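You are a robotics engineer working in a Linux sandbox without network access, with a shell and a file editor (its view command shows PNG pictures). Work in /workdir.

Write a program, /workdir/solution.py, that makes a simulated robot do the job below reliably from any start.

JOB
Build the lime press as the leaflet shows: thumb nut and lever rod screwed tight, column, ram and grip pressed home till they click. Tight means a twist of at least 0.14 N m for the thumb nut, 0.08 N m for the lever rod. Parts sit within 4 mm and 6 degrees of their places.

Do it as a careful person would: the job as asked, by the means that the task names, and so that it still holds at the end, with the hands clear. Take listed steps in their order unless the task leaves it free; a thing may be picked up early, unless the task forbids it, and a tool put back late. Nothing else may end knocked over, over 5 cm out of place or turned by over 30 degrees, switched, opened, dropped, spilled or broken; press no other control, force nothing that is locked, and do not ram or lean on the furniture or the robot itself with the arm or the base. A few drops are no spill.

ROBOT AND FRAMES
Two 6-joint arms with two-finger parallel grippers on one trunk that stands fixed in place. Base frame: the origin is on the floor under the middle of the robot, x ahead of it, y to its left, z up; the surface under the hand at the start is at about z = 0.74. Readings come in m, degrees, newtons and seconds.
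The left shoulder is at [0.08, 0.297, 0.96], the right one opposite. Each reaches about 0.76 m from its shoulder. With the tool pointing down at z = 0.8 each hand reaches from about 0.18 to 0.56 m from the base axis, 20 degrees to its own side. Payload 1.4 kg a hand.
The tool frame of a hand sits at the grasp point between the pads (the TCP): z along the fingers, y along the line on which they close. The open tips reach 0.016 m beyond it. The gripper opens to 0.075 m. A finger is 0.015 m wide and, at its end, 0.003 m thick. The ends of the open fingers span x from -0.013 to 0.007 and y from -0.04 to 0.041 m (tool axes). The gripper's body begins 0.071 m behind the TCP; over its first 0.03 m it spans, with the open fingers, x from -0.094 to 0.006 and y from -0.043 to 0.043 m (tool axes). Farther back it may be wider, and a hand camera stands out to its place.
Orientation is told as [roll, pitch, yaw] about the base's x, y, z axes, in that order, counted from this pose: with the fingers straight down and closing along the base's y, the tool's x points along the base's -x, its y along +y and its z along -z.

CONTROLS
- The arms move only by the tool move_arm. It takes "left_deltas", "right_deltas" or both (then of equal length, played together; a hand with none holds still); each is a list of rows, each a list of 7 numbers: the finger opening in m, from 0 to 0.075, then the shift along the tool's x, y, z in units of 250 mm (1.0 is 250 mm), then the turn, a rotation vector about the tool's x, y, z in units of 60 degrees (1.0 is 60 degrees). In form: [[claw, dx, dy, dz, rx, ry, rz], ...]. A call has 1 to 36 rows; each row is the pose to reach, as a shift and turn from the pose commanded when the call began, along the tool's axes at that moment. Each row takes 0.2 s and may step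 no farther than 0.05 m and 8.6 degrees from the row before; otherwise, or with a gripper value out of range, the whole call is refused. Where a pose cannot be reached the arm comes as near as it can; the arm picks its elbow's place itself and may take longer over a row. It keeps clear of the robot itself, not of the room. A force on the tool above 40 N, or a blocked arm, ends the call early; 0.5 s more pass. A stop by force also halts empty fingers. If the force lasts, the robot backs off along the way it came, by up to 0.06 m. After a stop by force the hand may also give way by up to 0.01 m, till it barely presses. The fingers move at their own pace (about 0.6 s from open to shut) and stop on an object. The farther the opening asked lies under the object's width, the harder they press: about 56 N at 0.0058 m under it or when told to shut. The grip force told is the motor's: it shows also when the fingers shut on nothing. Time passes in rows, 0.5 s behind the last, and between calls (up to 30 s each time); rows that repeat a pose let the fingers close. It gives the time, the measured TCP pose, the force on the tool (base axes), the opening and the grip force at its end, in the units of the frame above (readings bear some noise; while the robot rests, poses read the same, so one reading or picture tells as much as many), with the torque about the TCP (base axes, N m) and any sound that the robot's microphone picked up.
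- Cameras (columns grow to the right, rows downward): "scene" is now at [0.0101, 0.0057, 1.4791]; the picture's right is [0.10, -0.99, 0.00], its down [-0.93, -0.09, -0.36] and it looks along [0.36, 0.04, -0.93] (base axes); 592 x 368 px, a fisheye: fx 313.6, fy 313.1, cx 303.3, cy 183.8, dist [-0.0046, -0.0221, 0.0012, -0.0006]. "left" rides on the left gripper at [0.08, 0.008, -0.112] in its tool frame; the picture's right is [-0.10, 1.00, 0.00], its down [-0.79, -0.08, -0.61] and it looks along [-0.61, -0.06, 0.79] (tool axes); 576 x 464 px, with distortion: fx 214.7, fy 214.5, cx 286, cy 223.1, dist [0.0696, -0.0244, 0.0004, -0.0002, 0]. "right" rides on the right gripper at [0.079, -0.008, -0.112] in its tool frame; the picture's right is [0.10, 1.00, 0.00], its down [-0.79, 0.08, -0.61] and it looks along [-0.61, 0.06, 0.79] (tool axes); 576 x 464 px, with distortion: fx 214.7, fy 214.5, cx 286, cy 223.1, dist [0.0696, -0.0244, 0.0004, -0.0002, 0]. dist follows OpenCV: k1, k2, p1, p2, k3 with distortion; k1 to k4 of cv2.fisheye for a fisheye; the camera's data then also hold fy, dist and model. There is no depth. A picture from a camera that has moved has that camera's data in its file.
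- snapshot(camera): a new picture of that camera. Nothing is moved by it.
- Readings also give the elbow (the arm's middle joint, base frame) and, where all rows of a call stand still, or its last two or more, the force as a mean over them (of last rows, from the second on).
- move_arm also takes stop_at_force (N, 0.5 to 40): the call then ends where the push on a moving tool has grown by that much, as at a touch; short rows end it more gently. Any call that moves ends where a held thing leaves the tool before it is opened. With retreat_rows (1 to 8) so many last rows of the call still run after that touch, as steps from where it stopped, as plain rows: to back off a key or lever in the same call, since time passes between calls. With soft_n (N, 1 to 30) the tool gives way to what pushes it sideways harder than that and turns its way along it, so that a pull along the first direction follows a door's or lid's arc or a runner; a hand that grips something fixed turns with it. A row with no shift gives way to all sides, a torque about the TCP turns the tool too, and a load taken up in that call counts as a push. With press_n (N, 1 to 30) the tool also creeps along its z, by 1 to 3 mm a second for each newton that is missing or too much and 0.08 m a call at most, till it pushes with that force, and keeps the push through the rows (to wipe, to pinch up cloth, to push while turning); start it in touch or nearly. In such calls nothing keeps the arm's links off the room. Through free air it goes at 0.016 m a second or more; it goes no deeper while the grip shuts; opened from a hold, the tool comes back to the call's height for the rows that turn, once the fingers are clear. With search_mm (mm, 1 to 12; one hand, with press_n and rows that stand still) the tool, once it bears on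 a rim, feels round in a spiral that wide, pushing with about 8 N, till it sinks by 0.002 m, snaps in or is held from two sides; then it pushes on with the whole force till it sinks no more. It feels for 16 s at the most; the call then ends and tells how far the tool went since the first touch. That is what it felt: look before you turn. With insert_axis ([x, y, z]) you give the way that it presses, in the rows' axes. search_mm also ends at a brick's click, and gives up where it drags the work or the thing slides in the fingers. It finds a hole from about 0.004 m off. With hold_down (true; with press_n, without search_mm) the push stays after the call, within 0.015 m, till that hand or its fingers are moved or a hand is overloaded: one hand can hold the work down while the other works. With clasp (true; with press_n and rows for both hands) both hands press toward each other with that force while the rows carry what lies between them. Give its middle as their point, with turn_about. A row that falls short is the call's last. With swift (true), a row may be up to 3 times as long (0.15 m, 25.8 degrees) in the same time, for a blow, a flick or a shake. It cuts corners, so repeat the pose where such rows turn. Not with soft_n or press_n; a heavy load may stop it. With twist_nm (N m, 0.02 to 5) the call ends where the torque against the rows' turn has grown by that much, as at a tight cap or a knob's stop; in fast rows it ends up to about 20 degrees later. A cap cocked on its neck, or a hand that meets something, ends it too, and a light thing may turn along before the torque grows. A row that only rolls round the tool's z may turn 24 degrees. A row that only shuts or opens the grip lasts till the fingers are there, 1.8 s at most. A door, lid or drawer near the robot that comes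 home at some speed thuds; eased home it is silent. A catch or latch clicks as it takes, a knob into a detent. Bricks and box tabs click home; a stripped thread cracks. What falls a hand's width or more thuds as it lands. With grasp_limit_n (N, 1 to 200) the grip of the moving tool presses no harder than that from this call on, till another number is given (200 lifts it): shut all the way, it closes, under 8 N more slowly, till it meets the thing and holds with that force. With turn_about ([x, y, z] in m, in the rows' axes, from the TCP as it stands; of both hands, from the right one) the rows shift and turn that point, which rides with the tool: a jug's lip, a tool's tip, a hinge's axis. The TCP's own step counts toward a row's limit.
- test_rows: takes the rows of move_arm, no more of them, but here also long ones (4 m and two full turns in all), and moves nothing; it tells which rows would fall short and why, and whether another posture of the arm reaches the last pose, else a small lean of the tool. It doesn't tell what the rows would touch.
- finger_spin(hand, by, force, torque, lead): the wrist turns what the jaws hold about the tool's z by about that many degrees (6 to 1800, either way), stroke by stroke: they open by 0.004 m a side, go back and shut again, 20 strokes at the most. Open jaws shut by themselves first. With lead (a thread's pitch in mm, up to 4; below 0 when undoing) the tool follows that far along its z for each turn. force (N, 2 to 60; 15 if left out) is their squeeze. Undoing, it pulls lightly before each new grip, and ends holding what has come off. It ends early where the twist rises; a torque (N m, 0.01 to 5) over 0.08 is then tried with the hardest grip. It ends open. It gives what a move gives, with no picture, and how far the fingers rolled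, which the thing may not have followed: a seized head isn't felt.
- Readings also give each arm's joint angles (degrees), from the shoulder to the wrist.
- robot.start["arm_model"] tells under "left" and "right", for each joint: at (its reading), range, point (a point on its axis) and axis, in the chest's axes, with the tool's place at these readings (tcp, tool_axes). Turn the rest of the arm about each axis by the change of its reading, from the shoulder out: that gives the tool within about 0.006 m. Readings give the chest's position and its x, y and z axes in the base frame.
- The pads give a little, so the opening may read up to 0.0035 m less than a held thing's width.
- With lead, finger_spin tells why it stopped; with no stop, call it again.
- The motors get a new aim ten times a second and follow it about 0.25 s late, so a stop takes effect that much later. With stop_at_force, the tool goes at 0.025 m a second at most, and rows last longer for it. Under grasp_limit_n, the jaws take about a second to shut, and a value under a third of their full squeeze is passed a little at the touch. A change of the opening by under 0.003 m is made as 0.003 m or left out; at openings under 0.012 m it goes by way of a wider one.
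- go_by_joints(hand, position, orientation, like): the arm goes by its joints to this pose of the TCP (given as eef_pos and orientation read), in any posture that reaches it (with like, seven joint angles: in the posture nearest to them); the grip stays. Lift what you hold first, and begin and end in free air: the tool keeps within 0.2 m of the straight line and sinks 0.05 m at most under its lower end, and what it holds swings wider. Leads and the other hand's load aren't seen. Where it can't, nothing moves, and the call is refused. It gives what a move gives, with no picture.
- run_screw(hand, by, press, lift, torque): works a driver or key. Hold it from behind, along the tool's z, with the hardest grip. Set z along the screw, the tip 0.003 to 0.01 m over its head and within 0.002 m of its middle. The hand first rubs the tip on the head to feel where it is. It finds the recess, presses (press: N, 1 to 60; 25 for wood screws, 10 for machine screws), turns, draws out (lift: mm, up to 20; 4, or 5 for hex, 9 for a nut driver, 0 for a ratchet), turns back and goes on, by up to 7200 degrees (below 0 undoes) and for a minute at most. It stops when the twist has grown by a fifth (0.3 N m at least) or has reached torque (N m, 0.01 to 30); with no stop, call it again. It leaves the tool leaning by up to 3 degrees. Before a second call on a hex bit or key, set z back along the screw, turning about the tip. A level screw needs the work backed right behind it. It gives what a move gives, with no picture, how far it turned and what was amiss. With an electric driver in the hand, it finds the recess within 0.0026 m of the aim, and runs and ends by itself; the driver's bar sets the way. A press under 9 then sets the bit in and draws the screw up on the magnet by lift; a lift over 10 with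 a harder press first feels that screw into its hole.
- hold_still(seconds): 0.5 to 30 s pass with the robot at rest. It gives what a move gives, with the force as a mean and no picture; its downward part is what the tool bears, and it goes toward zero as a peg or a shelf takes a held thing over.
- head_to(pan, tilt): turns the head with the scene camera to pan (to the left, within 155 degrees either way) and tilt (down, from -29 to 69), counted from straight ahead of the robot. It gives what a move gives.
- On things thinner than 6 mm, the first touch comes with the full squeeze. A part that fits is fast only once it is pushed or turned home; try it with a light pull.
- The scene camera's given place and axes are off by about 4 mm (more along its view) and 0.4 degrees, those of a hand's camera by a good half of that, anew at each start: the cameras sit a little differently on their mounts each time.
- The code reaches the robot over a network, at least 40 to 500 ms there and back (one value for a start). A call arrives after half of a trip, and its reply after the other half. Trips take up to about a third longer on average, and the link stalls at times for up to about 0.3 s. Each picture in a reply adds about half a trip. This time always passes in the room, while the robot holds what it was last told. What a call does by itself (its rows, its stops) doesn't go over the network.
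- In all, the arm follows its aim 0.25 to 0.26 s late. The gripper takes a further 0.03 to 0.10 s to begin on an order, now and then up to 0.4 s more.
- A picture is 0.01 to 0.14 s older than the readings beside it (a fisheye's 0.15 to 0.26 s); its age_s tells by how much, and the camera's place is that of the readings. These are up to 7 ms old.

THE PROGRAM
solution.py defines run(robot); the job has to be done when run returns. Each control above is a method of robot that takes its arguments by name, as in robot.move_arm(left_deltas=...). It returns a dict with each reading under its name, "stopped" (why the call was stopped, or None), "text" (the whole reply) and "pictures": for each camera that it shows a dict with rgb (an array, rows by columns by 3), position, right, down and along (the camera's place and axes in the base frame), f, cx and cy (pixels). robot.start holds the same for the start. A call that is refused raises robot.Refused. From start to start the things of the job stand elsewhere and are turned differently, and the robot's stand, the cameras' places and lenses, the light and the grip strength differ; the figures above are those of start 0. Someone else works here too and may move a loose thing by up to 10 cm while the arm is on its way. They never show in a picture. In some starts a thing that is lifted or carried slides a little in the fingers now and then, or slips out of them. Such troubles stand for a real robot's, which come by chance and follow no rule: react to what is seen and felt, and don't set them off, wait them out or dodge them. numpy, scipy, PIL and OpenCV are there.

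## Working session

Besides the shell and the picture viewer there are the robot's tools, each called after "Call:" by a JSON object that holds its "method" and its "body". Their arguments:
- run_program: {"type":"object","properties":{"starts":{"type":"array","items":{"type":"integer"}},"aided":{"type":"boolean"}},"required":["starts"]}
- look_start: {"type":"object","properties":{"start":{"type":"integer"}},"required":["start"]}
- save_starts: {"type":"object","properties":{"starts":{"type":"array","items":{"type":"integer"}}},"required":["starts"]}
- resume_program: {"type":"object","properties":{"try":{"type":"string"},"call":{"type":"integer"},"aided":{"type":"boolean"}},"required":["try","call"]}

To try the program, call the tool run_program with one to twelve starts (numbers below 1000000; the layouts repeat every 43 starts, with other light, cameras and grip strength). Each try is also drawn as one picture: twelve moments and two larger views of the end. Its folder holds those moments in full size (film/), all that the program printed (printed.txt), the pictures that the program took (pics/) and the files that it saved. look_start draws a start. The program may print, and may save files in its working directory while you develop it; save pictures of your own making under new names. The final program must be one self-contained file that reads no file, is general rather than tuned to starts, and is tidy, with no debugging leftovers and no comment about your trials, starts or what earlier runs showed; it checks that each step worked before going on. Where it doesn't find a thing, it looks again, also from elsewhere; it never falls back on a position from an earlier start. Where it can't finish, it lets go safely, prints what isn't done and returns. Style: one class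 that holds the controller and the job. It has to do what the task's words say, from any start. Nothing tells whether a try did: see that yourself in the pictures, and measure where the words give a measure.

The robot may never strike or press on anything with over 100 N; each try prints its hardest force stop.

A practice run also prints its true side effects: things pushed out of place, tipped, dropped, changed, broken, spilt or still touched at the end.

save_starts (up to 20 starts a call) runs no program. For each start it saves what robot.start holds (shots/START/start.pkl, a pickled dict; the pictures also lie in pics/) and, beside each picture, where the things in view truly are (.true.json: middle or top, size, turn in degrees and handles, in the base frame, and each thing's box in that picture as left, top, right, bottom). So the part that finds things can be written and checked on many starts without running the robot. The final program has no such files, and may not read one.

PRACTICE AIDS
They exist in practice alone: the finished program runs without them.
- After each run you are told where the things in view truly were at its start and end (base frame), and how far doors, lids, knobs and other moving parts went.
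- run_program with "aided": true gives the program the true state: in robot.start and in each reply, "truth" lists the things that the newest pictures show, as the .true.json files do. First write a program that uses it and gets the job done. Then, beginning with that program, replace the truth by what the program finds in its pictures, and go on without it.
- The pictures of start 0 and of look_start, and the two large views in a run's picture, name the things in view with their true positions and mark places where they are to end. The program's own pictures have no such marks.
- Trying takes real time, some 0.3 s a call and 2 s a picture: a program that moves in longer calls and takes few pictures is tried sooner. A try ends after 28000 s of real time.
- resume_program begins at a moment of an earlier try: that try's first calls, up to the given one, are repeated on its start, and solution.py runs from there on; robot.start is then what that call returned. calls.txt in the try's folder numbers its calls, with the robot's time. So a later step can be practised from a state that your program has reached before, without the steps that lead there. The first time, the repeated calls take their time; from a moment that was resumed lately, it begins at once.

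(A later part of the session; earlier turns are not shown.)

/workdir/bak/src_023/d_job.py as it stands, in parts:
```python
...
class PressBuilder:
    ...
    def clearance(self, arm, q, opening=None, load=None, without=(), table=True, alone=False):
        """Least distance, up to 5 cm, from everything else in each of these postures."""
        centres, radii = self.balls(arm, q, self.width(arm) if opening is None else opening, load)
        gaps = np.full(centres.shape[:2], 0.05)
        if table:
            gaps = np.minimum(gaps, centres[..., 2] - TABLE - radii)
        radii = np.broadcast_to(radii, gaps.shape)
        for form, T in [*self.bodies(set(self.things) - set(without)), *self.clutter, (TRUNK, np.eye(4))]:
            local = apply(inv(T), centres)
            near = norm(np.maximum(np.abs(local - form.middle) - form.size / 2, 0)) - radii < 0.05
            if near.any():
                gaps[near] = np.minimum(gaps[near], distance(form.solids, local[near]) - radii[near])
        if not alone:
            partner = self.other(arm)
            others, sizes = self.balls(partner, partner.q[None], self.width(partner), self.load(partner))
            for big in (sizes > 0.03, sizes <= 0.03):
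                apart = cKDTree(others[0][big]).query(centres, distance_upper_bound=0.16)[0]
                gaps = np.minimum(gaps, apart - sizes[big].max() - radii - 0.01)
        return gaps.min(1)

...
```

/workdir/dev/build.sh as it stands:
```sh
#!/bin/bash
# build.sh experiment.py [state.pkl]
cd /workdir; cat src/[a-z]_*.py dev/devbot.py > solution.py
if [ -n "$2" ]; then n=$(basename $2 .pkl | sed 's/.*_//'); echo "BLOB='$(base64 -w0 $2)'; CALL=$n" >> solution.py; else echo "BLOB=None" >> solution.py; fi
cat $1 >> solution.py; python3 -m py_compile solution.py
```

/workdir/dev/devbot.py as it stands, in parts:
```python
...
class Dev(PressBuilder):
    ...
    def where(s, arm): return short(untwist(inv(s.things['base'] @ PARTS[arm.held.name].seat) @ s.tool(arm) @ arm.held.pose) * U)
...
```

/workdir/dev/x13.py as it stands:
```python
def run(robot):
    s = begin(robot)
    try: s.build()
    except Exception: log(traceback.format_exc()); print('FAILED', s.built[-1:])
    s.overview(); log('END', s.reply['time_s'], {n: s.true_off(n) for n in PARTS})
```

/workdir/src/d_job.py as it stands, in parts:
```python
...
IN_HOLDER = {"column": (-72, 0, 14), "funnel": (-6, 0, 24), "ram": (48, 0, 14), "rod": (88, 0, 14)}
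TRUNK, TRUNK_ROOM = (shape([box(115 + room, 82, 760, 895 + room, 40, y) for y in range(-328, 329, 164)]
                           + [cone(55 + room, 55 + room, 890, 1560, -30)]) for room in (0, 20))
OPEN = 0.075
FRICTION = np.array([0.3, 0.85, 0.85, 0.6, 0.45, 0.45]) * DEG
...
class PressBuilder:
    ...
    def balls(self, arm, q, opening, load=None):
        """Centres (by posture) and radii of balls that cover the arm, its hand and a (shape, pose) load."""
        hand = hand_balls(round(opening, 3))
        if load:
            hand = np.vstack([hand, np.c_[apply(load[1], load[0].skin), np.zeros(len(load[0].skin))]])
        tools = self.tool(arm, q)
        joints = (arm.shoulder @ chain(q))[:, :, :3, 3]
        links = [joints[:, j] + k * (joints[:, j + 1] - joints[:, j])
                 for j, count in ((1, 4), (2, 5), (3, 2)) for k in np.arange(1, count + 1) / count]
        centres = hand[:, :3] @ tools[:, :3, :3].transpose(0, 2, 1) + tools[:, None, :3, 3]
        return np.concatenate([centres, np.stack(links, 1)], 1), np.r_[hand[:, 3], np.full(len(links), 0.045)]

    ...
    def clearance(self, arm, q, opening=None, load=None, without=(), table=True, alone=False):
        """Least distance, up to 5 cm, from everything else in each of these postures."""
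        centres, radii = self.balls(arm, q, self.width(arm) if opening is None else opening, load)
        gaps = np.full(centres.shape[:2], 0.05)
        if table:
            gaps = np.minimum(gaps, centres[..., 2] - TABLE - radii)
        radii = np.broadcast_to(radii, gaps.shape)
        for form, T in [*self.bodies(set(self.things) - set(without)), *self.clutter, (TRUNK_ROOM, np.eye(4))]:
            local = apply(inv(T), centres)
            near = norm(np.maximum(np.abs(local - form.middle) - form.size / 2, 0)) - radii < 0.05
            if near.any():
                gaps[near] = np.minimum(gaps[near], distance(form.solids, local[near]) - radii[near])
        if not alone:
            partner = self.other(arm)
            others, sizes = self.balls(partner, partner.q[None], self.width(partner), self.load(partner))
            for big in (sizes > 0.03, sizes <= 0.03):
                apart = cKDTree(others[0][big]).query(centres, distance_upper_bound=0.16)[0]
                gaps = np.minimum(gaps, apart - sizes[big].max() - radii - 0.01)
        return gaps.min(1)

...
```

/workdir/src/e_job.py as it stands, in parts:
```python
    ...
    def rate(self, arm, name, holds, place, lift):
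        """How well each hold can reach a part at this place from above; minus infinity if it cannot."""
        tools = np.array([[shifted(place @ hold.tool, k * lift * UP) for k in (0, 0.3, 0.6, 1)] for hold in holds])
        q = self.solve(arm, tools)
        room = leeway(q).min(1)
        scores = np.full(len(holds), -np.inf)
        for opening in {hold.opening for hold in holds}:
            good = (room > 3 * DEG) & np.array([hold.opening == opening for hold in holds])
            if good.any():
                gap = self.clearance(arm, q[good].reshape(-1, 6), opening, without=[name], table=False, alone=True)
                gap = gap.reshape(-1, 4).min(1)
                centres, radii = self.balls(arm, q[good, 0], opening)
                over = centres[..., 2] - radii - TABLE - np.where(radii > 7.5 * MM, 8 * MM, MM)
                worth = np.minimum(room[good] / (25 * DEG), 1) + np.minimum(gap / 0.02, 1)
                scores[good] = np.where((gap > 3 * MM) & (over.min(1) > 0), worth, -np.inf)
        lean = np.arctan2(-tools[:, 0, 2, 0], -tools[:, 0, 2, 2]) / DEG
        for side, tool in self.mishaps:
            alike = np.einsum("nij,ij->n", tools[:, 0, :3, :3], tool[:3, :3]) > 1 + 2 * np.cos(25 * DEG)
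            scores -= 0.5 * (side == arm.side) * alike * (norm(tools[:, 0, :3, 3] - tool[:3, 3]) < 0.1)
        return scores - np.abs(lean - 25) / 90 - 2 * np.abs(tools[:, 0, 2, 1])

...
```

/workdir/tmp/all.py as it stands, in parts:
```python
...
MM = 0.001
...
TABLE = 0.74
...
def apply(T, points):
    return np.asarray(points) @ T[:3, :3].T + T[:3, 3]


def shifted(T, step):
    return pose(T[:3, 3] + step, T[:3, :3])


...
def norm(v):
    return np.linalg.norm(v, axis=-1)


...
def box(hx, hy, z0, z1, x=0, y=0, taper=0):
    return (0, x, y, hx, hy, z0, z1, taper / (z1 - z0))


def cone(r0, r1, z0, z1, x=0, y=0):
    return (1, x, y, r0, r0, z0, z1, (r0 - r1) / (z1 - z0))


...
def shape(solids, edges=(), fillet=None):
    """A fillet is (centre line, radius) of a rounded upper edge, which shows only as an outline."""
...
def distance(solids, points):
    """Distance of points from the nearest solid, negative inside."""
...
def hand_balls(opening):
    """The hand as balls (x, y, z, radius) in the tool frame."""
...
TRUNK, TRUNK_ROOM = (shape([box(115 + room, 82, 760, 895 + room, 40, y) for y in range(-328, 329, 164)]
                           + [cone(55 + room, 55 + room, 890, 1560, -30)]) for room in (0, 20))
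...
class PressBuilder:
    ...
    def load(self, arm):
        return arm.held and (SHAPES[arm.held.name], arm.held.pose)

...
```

```bash
cd /workdir && export OMP_NUM_THREADS=1 OPENBLAS_NUM_THREADS=1 && cat > dev/t2.py <<'E'
from core import *
from scipy.optimize import differential_evolution
D=pickle.load(open('runs/025_start0/tests.pkl','rb'))
ok=[d for d in D if d[5].startswith('every')]; bad=[d for d in D if "robot's body" in d[5]]
way=np.array([0.05,0,0.16]); u=way/norm(way)
def pts(T,w):
    h=hand_balls(round(w,3)); return apply(T,h[:,:3]),h[:,3]
# boundary samples
rows=[]
for d in bad:
    s=float(re.findall(r'short by ([\d.]+) m',d[5])[0]); T=shifted(d[1],u*s); c,r=pts(T,d[3])
    g=distance(TRUNK.solids,c)-r; k=g.argmin(); h=hand_balls(round(d[3],3))
    rows.append((g[k]*1e3,s*1e3,*(h[k]*1e3),*(c[k]*1e3),d[3]*1e3))
rows=np.array(rows); np.set_printoptions(precision=0)
print(np.percentile(rows[:,0],[0,5,25,50,75,95,100]))
for r in rows[np.argsort(rows[:,0])][::3]: print(r)
E
python3 dev/t2.py; python3 - <<'E'
import pickle
D=pickle.load(open('/workdir/runs/025_start0/tests.pkl','rb'))
print([d[5] for d in D if "robot's body" in d[5]][:2])
E
```

```text
[ 2.  5. 10. 16. 24. 33. 61.]
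[   2.    5.   -1.  -56.  -51.    7.  164. -150.  875.   75.]
[  3.   5.  -1. -56. -51.   7. 165. 252. 873.  75.]
[   5.   16. -103.  -56.  -51.    7.  167.  151.  783.   75.]
[  6.   4.   4. -39.  15.   2. 163.  65. 782.  75.]
[  7.  10.   4. -39.  15.   2. 164. -16. 775.  75.]
[  8.   5.  -9. -27. -81.  19. 179. -49. 908.  40.]
[   9.    8.    4.  -39.   15.    2.  165. -321.  790.   75.]
[   9.   28.   88.    0. -120.   22.  186.  349.  848.   40.]
[  9.  28.   4. -39.  15.   2. 166. -48. 838.  75.]
[ 10.  28.   4.  39.  15.   2. 167. 103. 836.  75.]
[ 10.  18.  -1.  56. -51.   7. 172.  85. 838.  75.]
[ 10.  23.  -1. -56. -51.   7. 172.  82. 859.  75.]
[ 11.  18.  -1. -56. -51.   7. 173. 294. 827.  75.]
[ 12.  13.  -1. -56. -51.   7. 174. 276. 844.  75.]
[  13.   29. -103.  -38.  -51.    7.  175.   90.  882.   40.]
[  13.   12.   -1.   38.  -51.    7.  175. -159.  882.   40.]
[  14.   12.   -1.  -38.  -51.    7.  176. -275.  889.   40.]
[  14.   16.   88.    0. -120.   22.  191.  141.  899.   40.]
[  15.    5.   -1.   38.  -51.    7.  177. -375.  881.   40.]
[  17.   27.  -26.  -56.  -51.    7.  179. -411.  854.   75.]
[  18.   20.   -1.   38.  -51.    7.  180. -384.  893.   40.]
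[ 19.  50.  -1.  38. -51.   7. 171. 431. 897.  40.]
[  20.   37. -103.   38.  -51.    7.  182.  -32.  892.   40.]
[ 21.  34. -65.  38. -51.   7. 178. 427. 868.  40.]
[  22.   63.   -1.   35.  -40.    7.  184. -138.  895.   40.]
[ 22.  55. -65.  38. -51.   7. 184. 199. 899.  40.]
[  23.   18. -103.   38.  -51.    7.  185.   28.  820.   40.]
[  24.   13.   88.    0. -120.   22.  198. -352.  909.   40.]
[  24.   16.   -9.  -27.  -81.   19.  198. -162.  884.   40.]
[  25.   37.   -9.   27.  -81.   19.  199. -207.  864.   40.]
[ 25.  10.  -1.  38. -51.   7. 187. 323. 858.  40.]
[ 25.  32. -79. -27. -81.  19. 199. -85. 884.  40.]
[  26.   17.  -79.   27.  -81.   19.  200. -177.  860.   40.]
[ 27.   6.  -9. -27. -81.  19. 201. 285. 848.  40.]
[ 27.  34.  -1. -38. -51.   7. 189. 348. 852.  40.]
[ 30.  51. -44.  27. -81.  19. 199. 431. 897.  40.]
[  37.  100.    3.  -41.    0.    3.  195. -388.  896.   75.]
[  51.   52.   -1.   35.  -40.    7.  211. -255.  912.   40.]
["right hand would fall short: row 2 (row 2: the arm would meet the robot's body; short by 0.017 m and 0.0 degrees; no clear posture reaches the last pose from here; it does with the tool turned by [-11.0, 10.0, -2.0] degrees about the base axes)", "right hand would fall short: row 2 (row 2: the arm would meet the robot's body; short by 0.027 m and 0.0 degrees; no clear posture reaches the last pose from here; it does with the tool turned by [3.0, 13.0, 6.0] degrees about the base axes)"]
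```

```bash
cd /workdir && export OMP_NUM_THREADS=1 OPENBLAS_NUM_THREADS=1 && cat > dev/t2.py <<'E'
from core import *
D=pickle.load(open('runs/025_start0/tests.pkl','rb'))
ok=[d for d in D if d[5].startswith('every')]; bad=[d for d in D if "robot's body" in d[5]]
way=np.array([0.05,0,0.16]); u=way/norm(way)
h=hand_balls(0.075); r=h[:,3]
cls=[(r<=.0071)&(h[:,2]>-.025),(r<=.0071)&(h[:,2]<=-.025)&(h[:,0]>-.03),(r<=.0071)&(h[:,2]<=-.025)&(h[:,0]<=-.03),r==.019,r==.034,r==.008,r==.022]
def cat(d):
    g=np.min([distance(TRUNK.solids,apply(shifted(d[1],u*s),h[:,:3]))-r for s in (0,.03,.06,.1)],0)
    return np.array([g[c].min() for c in cls])*1e3
A=np.array([cat(d) for d in ok]); B=np.array([cat(d) for d in bad])
np.set_printoptions(precision=0)
print('tips root rootback body motor bracket camera')
for k in range(7):
    a=A[A.argmin(1)==k,k]; b=B[B.argmin(1)==k,k]
    print(k,'ok',len(a),np.percentile(a,[0,2,5,25,50]) if len(a) else '', 'bad',len(b),np.percentile(b,[25,50,75,90,100]) if len(b) else '')
for i in np.argsort(-B.min(1))[:22]:
    d=bad[i];T=d[1]; print(B[i],d[0][0],T[:3,3]*1e3,'z',T[:3,2]*100,'x',T[:3,0]*100,re.findall(r'short by ([\d.]+) m and ([\d.]+)',d[5]))
print()
for i in np.argsort(A.min(1))[:14]:
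    d=ok[i];T=d[1]; print(A[i],d[0][0],T[:3,3]*1e3,'z',T[:3,2]*100,'x',T[:3,0]*100)
E
python3 dev/t2.py
```

```text
tips root rootback body motor bracket camera
0 ok 32 [ 3.  3.  4. 13. 21.] bad 12 [ 3.  5.  7. 11. 11.]
1 ok 105 [ 1.  5.  8. 17. 25.] bad 53 [-6.  2.  6.  9. 16.]
2 ok 115 [-6.  0.  3. 10. 18.] bad 33 [-8. -2.  1.  5.  9.]
3 ok 4 [ 3.  4.  5. 15. 22.] bad 2 [5. 6. 6. 6. 6.]
4 ok 1 [11. 11. 11. 11. 11.] bad 0 
5 ok 1 [15. 15. 15. 15. 15.] bad 0 
6 ok 219 [ 0.  1.  2. 10. 19.] bad 13 [ 1.  2.  6. 11. 24.]
[42. 38. 73. 37. 67. 40. 24.] l [210. 312. 828.] z [   8.    1. -100.] x [-99. -12.  -8.] [('0.061', '0.0')]
[20. 16. 40. 41. 77. 61. 52.] l [215. 444. 759.] z [ 25. -40. -88.] x [ 47. -74.  47.] [('0.054', '0.0')]
[34. 26. 60. 27. 59. 30. 12.] r [ 211. -287.  822.] z [ 13.   4. -99.] x [-94. -31. -13.] [('0.052', '0.0')]
[24. 12. 42. 27. 53. 66. 75.] l [216. 449. 799.] z [  -3.    9. -100.] x [ 35. -93. -10.] [('0.013', '0.0')]
[11. 13. 44. 22. 53. 22. 23.] r [ 174. -443.  769.] z [  4.  12. -99.] x [35. 93. 13.] [('0.101', '0.0')]
[11. 12. 40. 39. 77. 50. 31.] l [210. 397. 758.] z [-13. -50. -86.] x [-21. -83.  52.] [('0.023', '0.0')]
[13. 10. 45. 12. 42. 41. 36.] l [193. 438. 799.] z [  -1.    3. -100.] x [ 18. -98.  -3.] [('0.05', '0.0')]
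[22. 10. 21. 28. 57. 64. 73.] l [232. 419. 772.] z [ 18. -34. -92.] x [ 43. -82.  39.] [('0.038', '0.0')]
[22.  9. 10. 25. 37. 61. 47.] l [227. 235. 779.] z [  2. -70. -71.] x [ -2.  71. -70.] [('0.006', '0.0')]
[21.  9.  9. 27. 42. 67. 54.] l [226. 148. 817.] z [ -3. -83. -55.] x [  2.  55. -83.] [('0.005', '0.0')]
[24.  9. 11. 26. 45. 63. 75.] r [ 235. -381.  792.] z [  9.  37. -92.] x [21. 90. 38.] [('0.027', '0.0')]
[ 8.  9. 22. 34. 64. 71. 62.] r [ 205. -115.  815.] z [-28.  50. -82.] x [-40.  72.  57.] [('0.004', '0.0')]
[10.  8. 40. 15. 46. 28. 17.] l [184. 221. 809.] z [  -6.    2. -100.] x [-94.  33.   6.] [('0.039', '0.0')]
[17.  7. 21. 27. 51. 41. 18.] r [ 217. -293.  763.] z [ -7. -17. -98.] x [-35. -92.  19.] [('0.013', '0.0')]
[20.  7. 16. 25. 43. 55. 66.] r [ 224. -393.  771.] z [   1.    5. -100.] x [-22. -97.  -5.] [('0.013', '0.0')]
[13.  7. 17. 30. 56. 55. 39.] r [ 211. -160.  777.] z [-19.  51. -84.] x [-29.  79.  54.] [('0.008', '0.0')]
[23.  7. 13. 21. 37. 43. 25.] l [ 229. -177.  794.] z [ 11. -54. -83.] x [-16.  82. -55.] [('0.011', '0.0')]
[36. 25.  7. 29. 49. 86. 92.] l [246. 268. 789.] z [  -2.    7. -100.] x [ 23. -97.  -7.] [('0.004', '0.0')]
[ 7. 16. 50. 22. 53. 23.  7.] r [ 192. -415.  781.] z [ -5.  19. -98.] x [-27.  94.  20.] [('0.063', '0.0')]
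[35. 31. 58.  6. 36. 33. 15.] l [170. 431. 828.] z [ 12.  10. -99.] x [-76. -63. -16.] [('0.047', '0.0')]
[ 34.  26.   6.  31.  54.  93. 102.] l [243. 239. 756.] z [-10. -36. -93.] x [ 26.  89. -37.] [('0.004', '0.0')]
[19.  6. 20. 23. 44. 33.  9.] l [222. 234. 773.] z [   4.    9. -100.] x [-36. -93. -10.] [('0.016', '0.0')]

[ 39.  35.  -6.  23.  55. 106. 138.] l [249. 341. 794.] z [-15.  23. -96.] x [ 54. -80. -28.]
[ 58.  54.  -2.  29.  66. 124. 170.] l [268.  89. 819.] z [-10.  -9. -99.] x [ 73.  67. -14.]
[ 33.  28.   0.  29.  58. 100. 118.] r [ 242. -246.  794.] z [-18.  40. -90.] x [ 37. -82. -43.]
[ 98.  81. 114.  67.  88.  32.   0.] l [277. 444. 826.] z [ 37.  34. -87.] x [-64. -59. -50.]
[19. 21. 44. 41. 76. 32.  0.] l [207. 206. 761.] z [-25.  22. -94.] x [-70.  63.  33.]
[20. 36. 68. 56. 87. 25.  0.] l [191. -21. 770.] z [-42.  -5. -91.] x [-90. -10.  42.]
[42. 26. 46. 38. 62. 29.  0.] r [ 243. -142.  801.] z [ 16.  25. -96.] x [-52. -80. -30.]
[18. 11. 43. 17. 47. 16.  1.] r [199.  10. 802.] z [   4.    2. -100.] x [-89. -44.  -5.]
[12.  1. 27. 17. 54. 40. 22.] l [209. 365. 828.] z [  6.   8. -99.] x [-62. -78. -10.]
[ 94.  76. 105.  76.  84.  36.   1.] l [285.  80. 772.] z [ 34. -23. -91.] x [-76.  51. -41.]
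[ 51.  42.   1.  27.  55. 106. 139.] r [264.  48. 798.] z [  -2.    3. -100.] x [ 54. -84.  -4.]
[ 62.  68. 100.  78. 109.  40.   1.] r [ 237. -294.  770.] z [-18.   5. -98.] x [-94.  28.  19.]
[ 3. 24. 54. 49. 79. 24.  1.] r [ 171. -373.  768.] z [-55.   1. -84.] x [-84.   1.  55.]
[59. 52. 83. 60. 89. 31.  1.] l [241. -15. 800.] z [   2.    1. -100.] x [-87. -49.  -3.]
```

```bash
cd /workdir && export OMP_NUM_THREADS=1 OPENBLAS_NUM_THREADS=1 && python3 - <<'E'
import re
p='src/d_job.py'; s=open(p).read()
old=s[s.index('TRUNK, TRUNK_ROOM ='):s.index('OPEN = 0.075')]
new='''TRUNK = shape([box(120, 88, 760, 900, 40, y) for y in range(-352, 353, 176)] + [cone(60, 60, 890, 1560, -30)]
              + [cone(55, 55, 890, 990, 80, y) for y in (-297, 297)])
'''
s=s.replace(old,new).replace('(TRUNK_ROOM, np.eye(4))','(TRUNK, np.eye(4))')
s=s.replace('''for j, count in ((1, 4), (2, 5), (3, 2)) for k in np.arange(1, count + 1) / count]''','''for j, count in ((1, 4), (2, 5), (3, 2)) for k in np.arange(1, count + 1) / count][2:]''')
open(p,'w').write(s)
p='src/e_job.py'; s=open(p).read()
old='''                centres, radii = self.balls(arm, q[good, 0], opening)
                over = centres[..., 2] - radii - TABLE - np.where(radii > 7.5 * MM, 8 * MM, MM)
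'''
new='''                centres, radii = self.balls(arm, q[good, 0], OPEN)
                over = np.minimum(centres[..., 2] - TABLE - np.where(radii > 7.5 * MM, 8 * MM, MM),
                                  distance(TRUNK.solids, centres) - 5 * MM) - radii
'''
assert old in s
open(p,'w').write(s.replace(old,new))
E
cat > dev/t3.py <<'E'
from core import *
D=pickle.load(open('runs/025_start0/tests.pkl','rb'))
ok=[d for d in D if d[5].startswith('every')]; bad=[d for d in D if "robot's body" in d[5]]
h=hand_balls(0.075)
g=lambda d:(distance(TRUNK.solids,apply(d[1],h[:,:3]))-h[:,3]).min()*1e3
A=np.array([g(d) for d in ok]); B=np.array([g(d) for d in bad])
for t in (0,3,5,8,12): print(t,(A<t).mean().round(2),(B>t).sum(),len(B))
E
python3 dev/t3.py; python3 dev/p5.py 1 3 5 16
```

```text
0 0.12 18 113
3 0.19 3 113
5 0.24 0 113
8 0.34 0 113
12 0.44 0 113
 1 l35/6  r35/5  l35/3  l35/4  l25/5  l25/6  l25/5  l25/6  l35/5  r45/5  r45/4  l-120*3
 3 early:sleeve l35/6  l-15/5 l15*3  l25/5  l25/5  l25/6  l25/5  l15*4  r45/4  l35/5  l35/4  r55/4 
 5 r35/6  r35/6  l25*3  r25/5  l25/5  r25/6  l45/5  l0*4   r35/4  r35/5  r35/4  r-60/3
16 r25/6  r-15/4 l35/3  r25/5  l25/4  r25/6  r35/5  l0*4   l-15*3 r35/5  r25/5  r55/4 
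```

```bash
cd /workdir && dev/build.sh dev/x13.py && cp -r src bak/src_026
```

```text
(no output)
```

Call:
{"method": "run_program", "body": {"starts": [0,1,2,3,5,8], "aided": true}}

```text
start 0: the program ran to its end; ended at 1650 s after 771 calls; force stops 0; side effects: none; picture: runs/026_start0/film.png
truly, at the start (base frame, m): juice cup middle [0.267, 0.058, 0.767], turned -174.0 degrees; ring arm middle [0.465, 0.171, 0.757], turned 47.0 degrees; funnel middle [0.46, -0.33, 0.784], turned -94.0 degrees; strainer cone middle [0.299, 0.305, 0.752], turned 76.0 degrees; pressing dome middle [0.222, -0.294, 0.76], turned 103.0 degrees; spacer sleeve middle [0.22, 0.182, 0.759], turned 22.0 degrees; gear head middle [0.452, 0.318, 0.756], turned -138.0 degrees; square column middle [0.464, -0.264, 0.853], turned -94.0 degrees; thumb nut middle [0.434, -0.185, 0.749], turned -33.0 degrees; ram middle [0.456, -0.384, 0.797], turned -94.0 degrees; lever rod middle [0.453, -0.424, 0.803], turned -94.0 degrees; lever grip middle [0.305, -0.304, 0.752], turned -88.0 degrees; parts holder middle [0.459, -0.336, 0.767], turned -94.0 degrees; crank middle [0.449, 0.518, 0.762], turned -82.0 degrees; leaflet middle [0.681, 0.079, 0.873], turned -86.0 degrees; steel comb middle [0.549, 0.503, 0.781], turned -90.0 degrees
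truly, at the end (base frame, m): juice cup middle [0.369, -0.07, 0.787], turned 51.0 degrees; ring arm middle [0.399, -0.07, 0.856], turned -90.0 degrees; funnel middle [0.371, -0.07, 0.841], turned -16.0 degrees; strainer cone middle [0.37, -0.071, 0.867], turned -15.0 degrees; pressing dome middle [0.371, -0.07, 0.878], turned -32.0 degrees; spacer sleeve middle [0.445, -0.07, 0.893], turned -90.0 degrees; gear head middle [0.409, -0.081, 0.927], turned -90.0 degrees; square column middle [0.445, -0.07, 0.859], turned -90.0 degrees; thumb nut middle [0.445, -0.07, 0.953], turned -48.0 degrees; ram middle [0.37, -0.07, 0.929], turned 0.0 degrees; lever rod middle [0.404, -0.097, 0.973], turned -20.0 degrees; lever grip middle [0.403, -0.097, 1.007], turned -165.0 degrees; crank middle [0.449, 0.518, 0.762], turned -82.0 degrees; bearing block middle [0.45, 0.625, 0.752], turned -84.0 degrees; bearing block middle [0.45, 0.68, 0.752], turned -96.0 degrees; steel comb middle [0.549, 0.617, 0.781], turned -90.0 degrees

start 1: the program ran to its end; ended at 1272 s after 591 calls; force stops 0; side effects: none; picture: runs/026_start1/film.png
truly, at the start (base frame, m): juice cup middle [0.234, 0.205, 0.767], turned 20.0 degrees; ring arm middle [0.493, 0.327, 0.757], turned 16.0 degrees; funnel middle [0.412, -0.144, 0.784], turned -109.0 degrees; strainer cone middle [0.266, 0.351, 0.752], turned -40.0 degrees; pressing dome middle [0.295, -0.154, 0.76], turned -21.0 degrees; spacer sleeve middle [0.278, 0.434, 0.759], turned 136.0 degrees; gear head middle [0.374, 0.406, 0.756], turned -19.0 degrees; square column middle [0.433, -0.082, 0.853], turned -109.0 degrees; thumb nut middle [0.53, -0.039, 0.749], turned -128.0 degrees; ram middle [0.395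, -0.196, 0.797], turned -109.0 degrees; lever rod middle [0.382, -0.234, 0.803], turned -109.0 degrees; lever grip middle [0.22, -0.035, 0.752], turned 33.0 degrees; parts holder middle [0.41, -0.15, 0.767], turned -109.0 degrees; press base middle [0.395, 0.13, 0.764], turned -90.0 degrees; crank middle [0.449, 0.718, 0.762], turned -82.0 degrees; steel comb middle [0.549, 0.703, 0.781], turned -90.0 degrees
truly, at the end (base frame, m): juice cup middle [0.369, 0.13, 0.787], turned -71.0 degrees; ring arm middle [0.399, 0.13, 0.856], turned -90.0 degrees; funnel middle [0.37, 0.131, 0.841], turned -40.0 degrees; strainer cone middle [0.369, 0.131, 0.867], turned -116.0 degrees; pressing dome middle [0.371, 0.131, 0.878], turned -23.0 degrees; gear head middle [0.409, 0.119, 0.927], turned -90.0 degrees; square column middle [0.445, 0.13, 0.859], turned -90.0 degrees; thumb nut middle [0.445, 0.13, 0.953], turned -127.0 degrees; ram middle [0.37, 0.131, 0.929], turned -15.0 degrees; lever rod middle [0.404, 0.104, 0.973], turned -90.0 degrees; lever grip middle [0.403, 0.103, 1.007], turned -162.0 degrees; crank middle [0.449, 0.718, 0.762], turned -82.0 degrees

start 2: the program ran to its end; ended at 1096 s after 485 calls; force stops 0; side effects: none; picture: runs/026_start2/film.png
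truly, at the start (base frame, m): juice cup middle [0.301, -0.065, 0.767], turned -22.0 degrees; ring arm middle [0.298, 0.159, 0.757], turned -167.0 degrees; funnel middle [0.509, -0.318, 0.784], turned -94.0 degrees; strainer cone middle [0.299, 0.035, 0.752], turned -71.0 degrees; pressing dome middle [0.388, -0.305, 0.76], turned 80.0 degrees; spacer sleeve middle [0.35, 0.298, 0.759], turned 86.0 degrees; gear head middle [0.473, 0.148, 0.756], turned -164.0 degrees; square column middle [0.514, -0.252, 0.853], turned -94.0 degrees; thumb nut middle [0.302, -0.141, 0.749], turned -48.0 degrees; ram middle [0.505, -0.372, 0.797], turned -94.0 degrees; lever rod middle [0.502, -0.412, 0.803], turned -94.0 degrees; lever grip middle [0.281, -0.416, 0.752], turned -137.0 degrees; press base middle [0.445, -0.07, 0.764], turned -90.0 degrees; parts holder middle [0.509, -0.324, 0.767], turned -94.0 degrees
truly, at the end (base frame, m): juice cup middle [0.419, -0.071, 0.787], turned -97.0 degrees; ring arm middle [0.449, -0.07, 0.856], turned -90.0 degrees; funnel middle [0.421, -0.07, 0.841], turned -148.0 degrees; strainer cone middle [0.42, -0.069, 0.867], turned -9.0 degrees; pressing dome middle [0.421, -0.07, 0.878], turned 96.0 degrees; spacer sleeve middle [0.495, -0.07, 0.893], turned 0.0 degrees; gear head middle [0.459, -0.081, 0.927], turned -90.0 degrees; square column middle [0.495, -0.07, 0.859], turned -90.0 degrees; thumb nut middle [0.495, -0.07, 0.953], turned -110.0 degrees; ram middle [0.505, -0.372, 0.797], turned -94.0 degrees; lever rod middle [0.502, -0.411, 0.803], turned -94.0 degrees; lever grip middle [0.281, -0.416, 0.752], turned -137.0 degrees; crank middle [0.499, 0.518, 0.762], turned -82.0 degrees; bearing block middle [0.5, 0.625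, 0.752], turned -84.0 degrees; bearing block middle [0.5, 0.68, 0.752], turned -96.0 degrees
Trouble: the right arm fell short: stopped in row 16 (right hand): the held thing left the tool; the commanded pose is now the measured one
Trouble: the nut is nowhere to be seen
Trouble: neither hand can bring the nut to its place
Trouble: neither hand can bring the nut to its place
Trouble: neither hand can bring the nut to its place
Trouble: neither hand can bring the nut to its place
FAILED ['gear head']

start 3: the program ran to its end; ended at 1591 s after 783 calls; force stops 0; side effects: none; picture: runs/026_start3/film.png
truly, at the start (base frame, m): juice cup middle [0.227, 0.092, 0.767], turned -64.0 degrees; ring arm middle [0.306, 0.488, 0.757], turned -160.0 degrees; funnel middle [0.461, -0.063, 0.784], turned -102.0 degrees; strainer cone middle [0.255, 0.321, 0.752], turned -150.0 degrees; pressing dome middle [0.316, -0.069, 0.76], turned 171.0 degrees; spacer sleeve middle [0.207, 0.233, 0.759], turned 63.0 degrees; gear head middle [0.494, 0.36, 0.756], turned 35.0 degrees; square column middle [0.474, 0.002, 0.853], turned -102.0 degrees; thumb nut middle [0.438, -0.217, 0.749], turned 24.0 degrees; ram middle [0.45, -0.116, 0.797], turned -102.0 degrees; lever rod middle [0.442, -0.155, 0.803], turned -102.0 degrees; lever grip middle [0.252, -0.169, 0.752], turned 95.0 degrees; press base middle [0.395, 0.13, 0.764], turned -90.0 degrees; parts holder middle [0.46, -0.069, 0.767], turned -102.0 degrees
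truly, at the end (base frame, m): juice cup middle [0.369, 0.13, 0.787], turned 146.0 degrees; ring arm middle [0.399, 0.13, 0.856], turned -90.0 degrees; funnel middle [0.37, 0.131, 0.841], turned -32.0 degrees; strainer cone middle [0.369, 0.131, 0.867], turned -91.0 degrees; pressing dome middle [0.371, 0.131, 0.878], turned -177.0 degrees; spacer sleeve middle [0.445, 0.13, 0.893], turned 90.0 degrees; gear head middle [0.409, 0.119, 0.927], turned -90.0 degrees; square column middle [0.445, 0.13, 0.859], turned -90.0 degrees; thumb nut middle [0.445, 0.13, 0.953], turned -37.0 degrees; ram middle [0.37, 0.131, 0.929], turned -78.0 degrees; lever rod middle [0.403, 0.104, 0.973], turned -105.0 degrees; lever grip middle [0.403, 0.103, 1.007], turned -168.0 degrees; crank middle [0.449, 0.718, 0.762], turned -82.0 degrees
Trouble: the strainer does not sit in its place
Trouble: the dome does not sit in its place
Trouble: the fingers lost the nut

start 5: the program ran to its end; ended at 587 s after 272 calls; force stops 0; side effects: none; picture: runs/026_start5/film.png
truly, at the start (base frame, m): juice cup middle [0.365, 0.2, 0.767], turned 155.0 degrees; ring arm middle [0.497, 0.173, 0.757], turned 99.0 degrees; funnel middle [0.415, -0.234, 0.784], turned -73.0 degrees; strainer cone middle [0.265, 0.254, 0.752], turned 76.0 degrees; pressing dome middle [0.55, -0.318, 0.76], turned 85.0 degrees; spacer sleeve middle [0.264, -0.066, 0.759], turned -79.0 degrees; gear head middle [0.393, 0.364, 0.756], turned -175.0 degrees; square column middle [0.396, -0.171, 0.853], turned -73.0 degrees; thumb nut middle [0.286, 0.152, 0.749], turned -18.0 degrees; ram middle [0.431, -0.286, 0.797], turned -73.0 degrees; lever rod middle [0.442, -0.324, 0.803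], turned -73.0 degrees; lever grip middle [0.548, -0.171, 0.752], turned 33.0 degrees; parts holder middle [0.417, -0.24, 0.767], turned -73.0 degrees; press base middle [0.445, -0.02, 0.764], turned -90.0 degrees
truly, at the end (base frame, m): juice cup middle [0.419, -0.02, 0.787], turned 66.0 degrees; ring arm middle [0.449, -0.02, 0.856], turned -90.0 degrees; funnel middle [0.42, -0.02, 0.841], turned -15.0 degrees; strainer cone middle [0.419, -0.021, 0.867], turned 165.0 degrees; pressing dome middle [0.497, -0.4, 0.76], turned 85.0 degrees; spacer sleeve middle [0.264, -0.066, 0.759], turned -79.0 degrees; gear head middle [0.393, 0.364, 0.756], turned -175.0 degrees; square column middle [0.495, -0.02, 0.859], turned -90.0 degrees; thumb nut middle [0.286, 0.152, 0.749], turned -18.0 degrees; ram middle [0.43, -0.286, 0.797], turned -73.0 degrees; lever rod middle [0.442, -0.324, 0.803], turned -73.0 degrees; lever grip middle [0.548, -0.171, 0.752], turned 33.0 degrees; parts holder middle [0.416, -0.24, 0.767], turned -73.0 degrees; press base middle [0.445, -0.02, 0.764], turned -90.0 degrees; leaflet middle [0.752, 0.017, 0.873], turned -86.0 degrees; crank middle [0.499, 0.568, 0.762], turned -82.0 degrees
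Trouble: the left arm fell short: stopped in row 6 (left hand): the held thing left the tool; the commanded pose is now the measured one
Trouble: the fingers missed the dome
Trouble: neither hand can bring the dome to its place
Trouble: neither hand can bring the dome to its place
Trouble: neither hand can bring the dome to its place
Trouble: neither hand can bring the dome to its place
Trouble: neither hand can bring the dome to its place
FAILED ['strainer']

start 8: the program ran to its end; ended at 540 s after 248 calls; force stops 0; side effects: none; picture: runs/026_start8/film.png
truly, at the start (base frame, m): juice cup middle [0.324, 0.086, 0.767], turned 10.0 degrees; ring arm middle [0.671, 0.323, 0.757], turned -27.0 degrees; funnel middle [0.563, -0.131, 0.784], turned -111.0 degrees; strainer cone middle [0.485, 0.419, 0.752], turned 43.0 degrees; pressing dome middle [0.43, -0.231, 0.76], turned 24.0 degrees; spacer sleeve middle [0.643, 0.099, 0.759], turned -35.0 degrees; gear head middle [0.437, 0.255, 0.756], turned 12.0 degrees; square column middle [0.587, -0.069, 0.853], turned -111.0 degrees; thumb nut middle [0.338, 0.19, 0.749], turned -135.0 degrees; ram middle [0.544, -0.181, 0.797], turned -111.0 degrees; lever rod middle [0.53, -0.218, 0.803], turned -111.0 degrees; lever grip middle [0.315, -0.129, 0.752], turned 19.0 degrees; press base middle [0.495, 0.08, 0.764], turned -90.0 degrees; parts holder middle [0.561, -0.136, 0.767], turned -111.0 degrees
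truly, at the end (base frame, m): juice cup middle [0.469, 0.08, 0.787], turned 131.0 degrees; ring arm middle [0.499, 0.08, 0.856], turned -90.0 degrees; funnel middle [0.47, 0.079, 0.841], turned -178.0 degrees; strainer cone middle [0.469, 0.079, 0.867], turned -59.0 degrees; pressing dome middle [0.43, -0.231, 0.76], turned 24.0 degrees; gear head middle [0.437, 0.255, 0.756], turned 12.0 degrees; square column middle [0.545, 0.08, 0.859], turned -90.0 degrees; thumb nut middle [0.338, 0.19, 0.749], turned -135.0 degrees; ram middle [0.544, -0.181, 0.797], turned -111.0 degrees; lever rod middle [0.53, -0.218, 0.803], turned -111.0 degrees; lever grip middle [0.315, -0.129, 0.752], turned 19.0 degrees; press base middle [0.495, 0.08, 0.764], turned -90.0 degrees; parts holder middle [0.561, -0.136, 0.767], turned -111.0 degrees; leaflet middle [0.788, 0.012, 0.873], turned -93.0 degrees
Trouble: the strainer does not sit in its place
Trouble: neither hand can bring the strainer to its place
Trouble: neither hand can bring the strainer to its place
Trouble: neither hand can bring the strainer to its place
Trouble: neither hand can bring the strainer to its place
Trouble: neither hand can bring the strainer to its place
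FAILED ['funnel']
```

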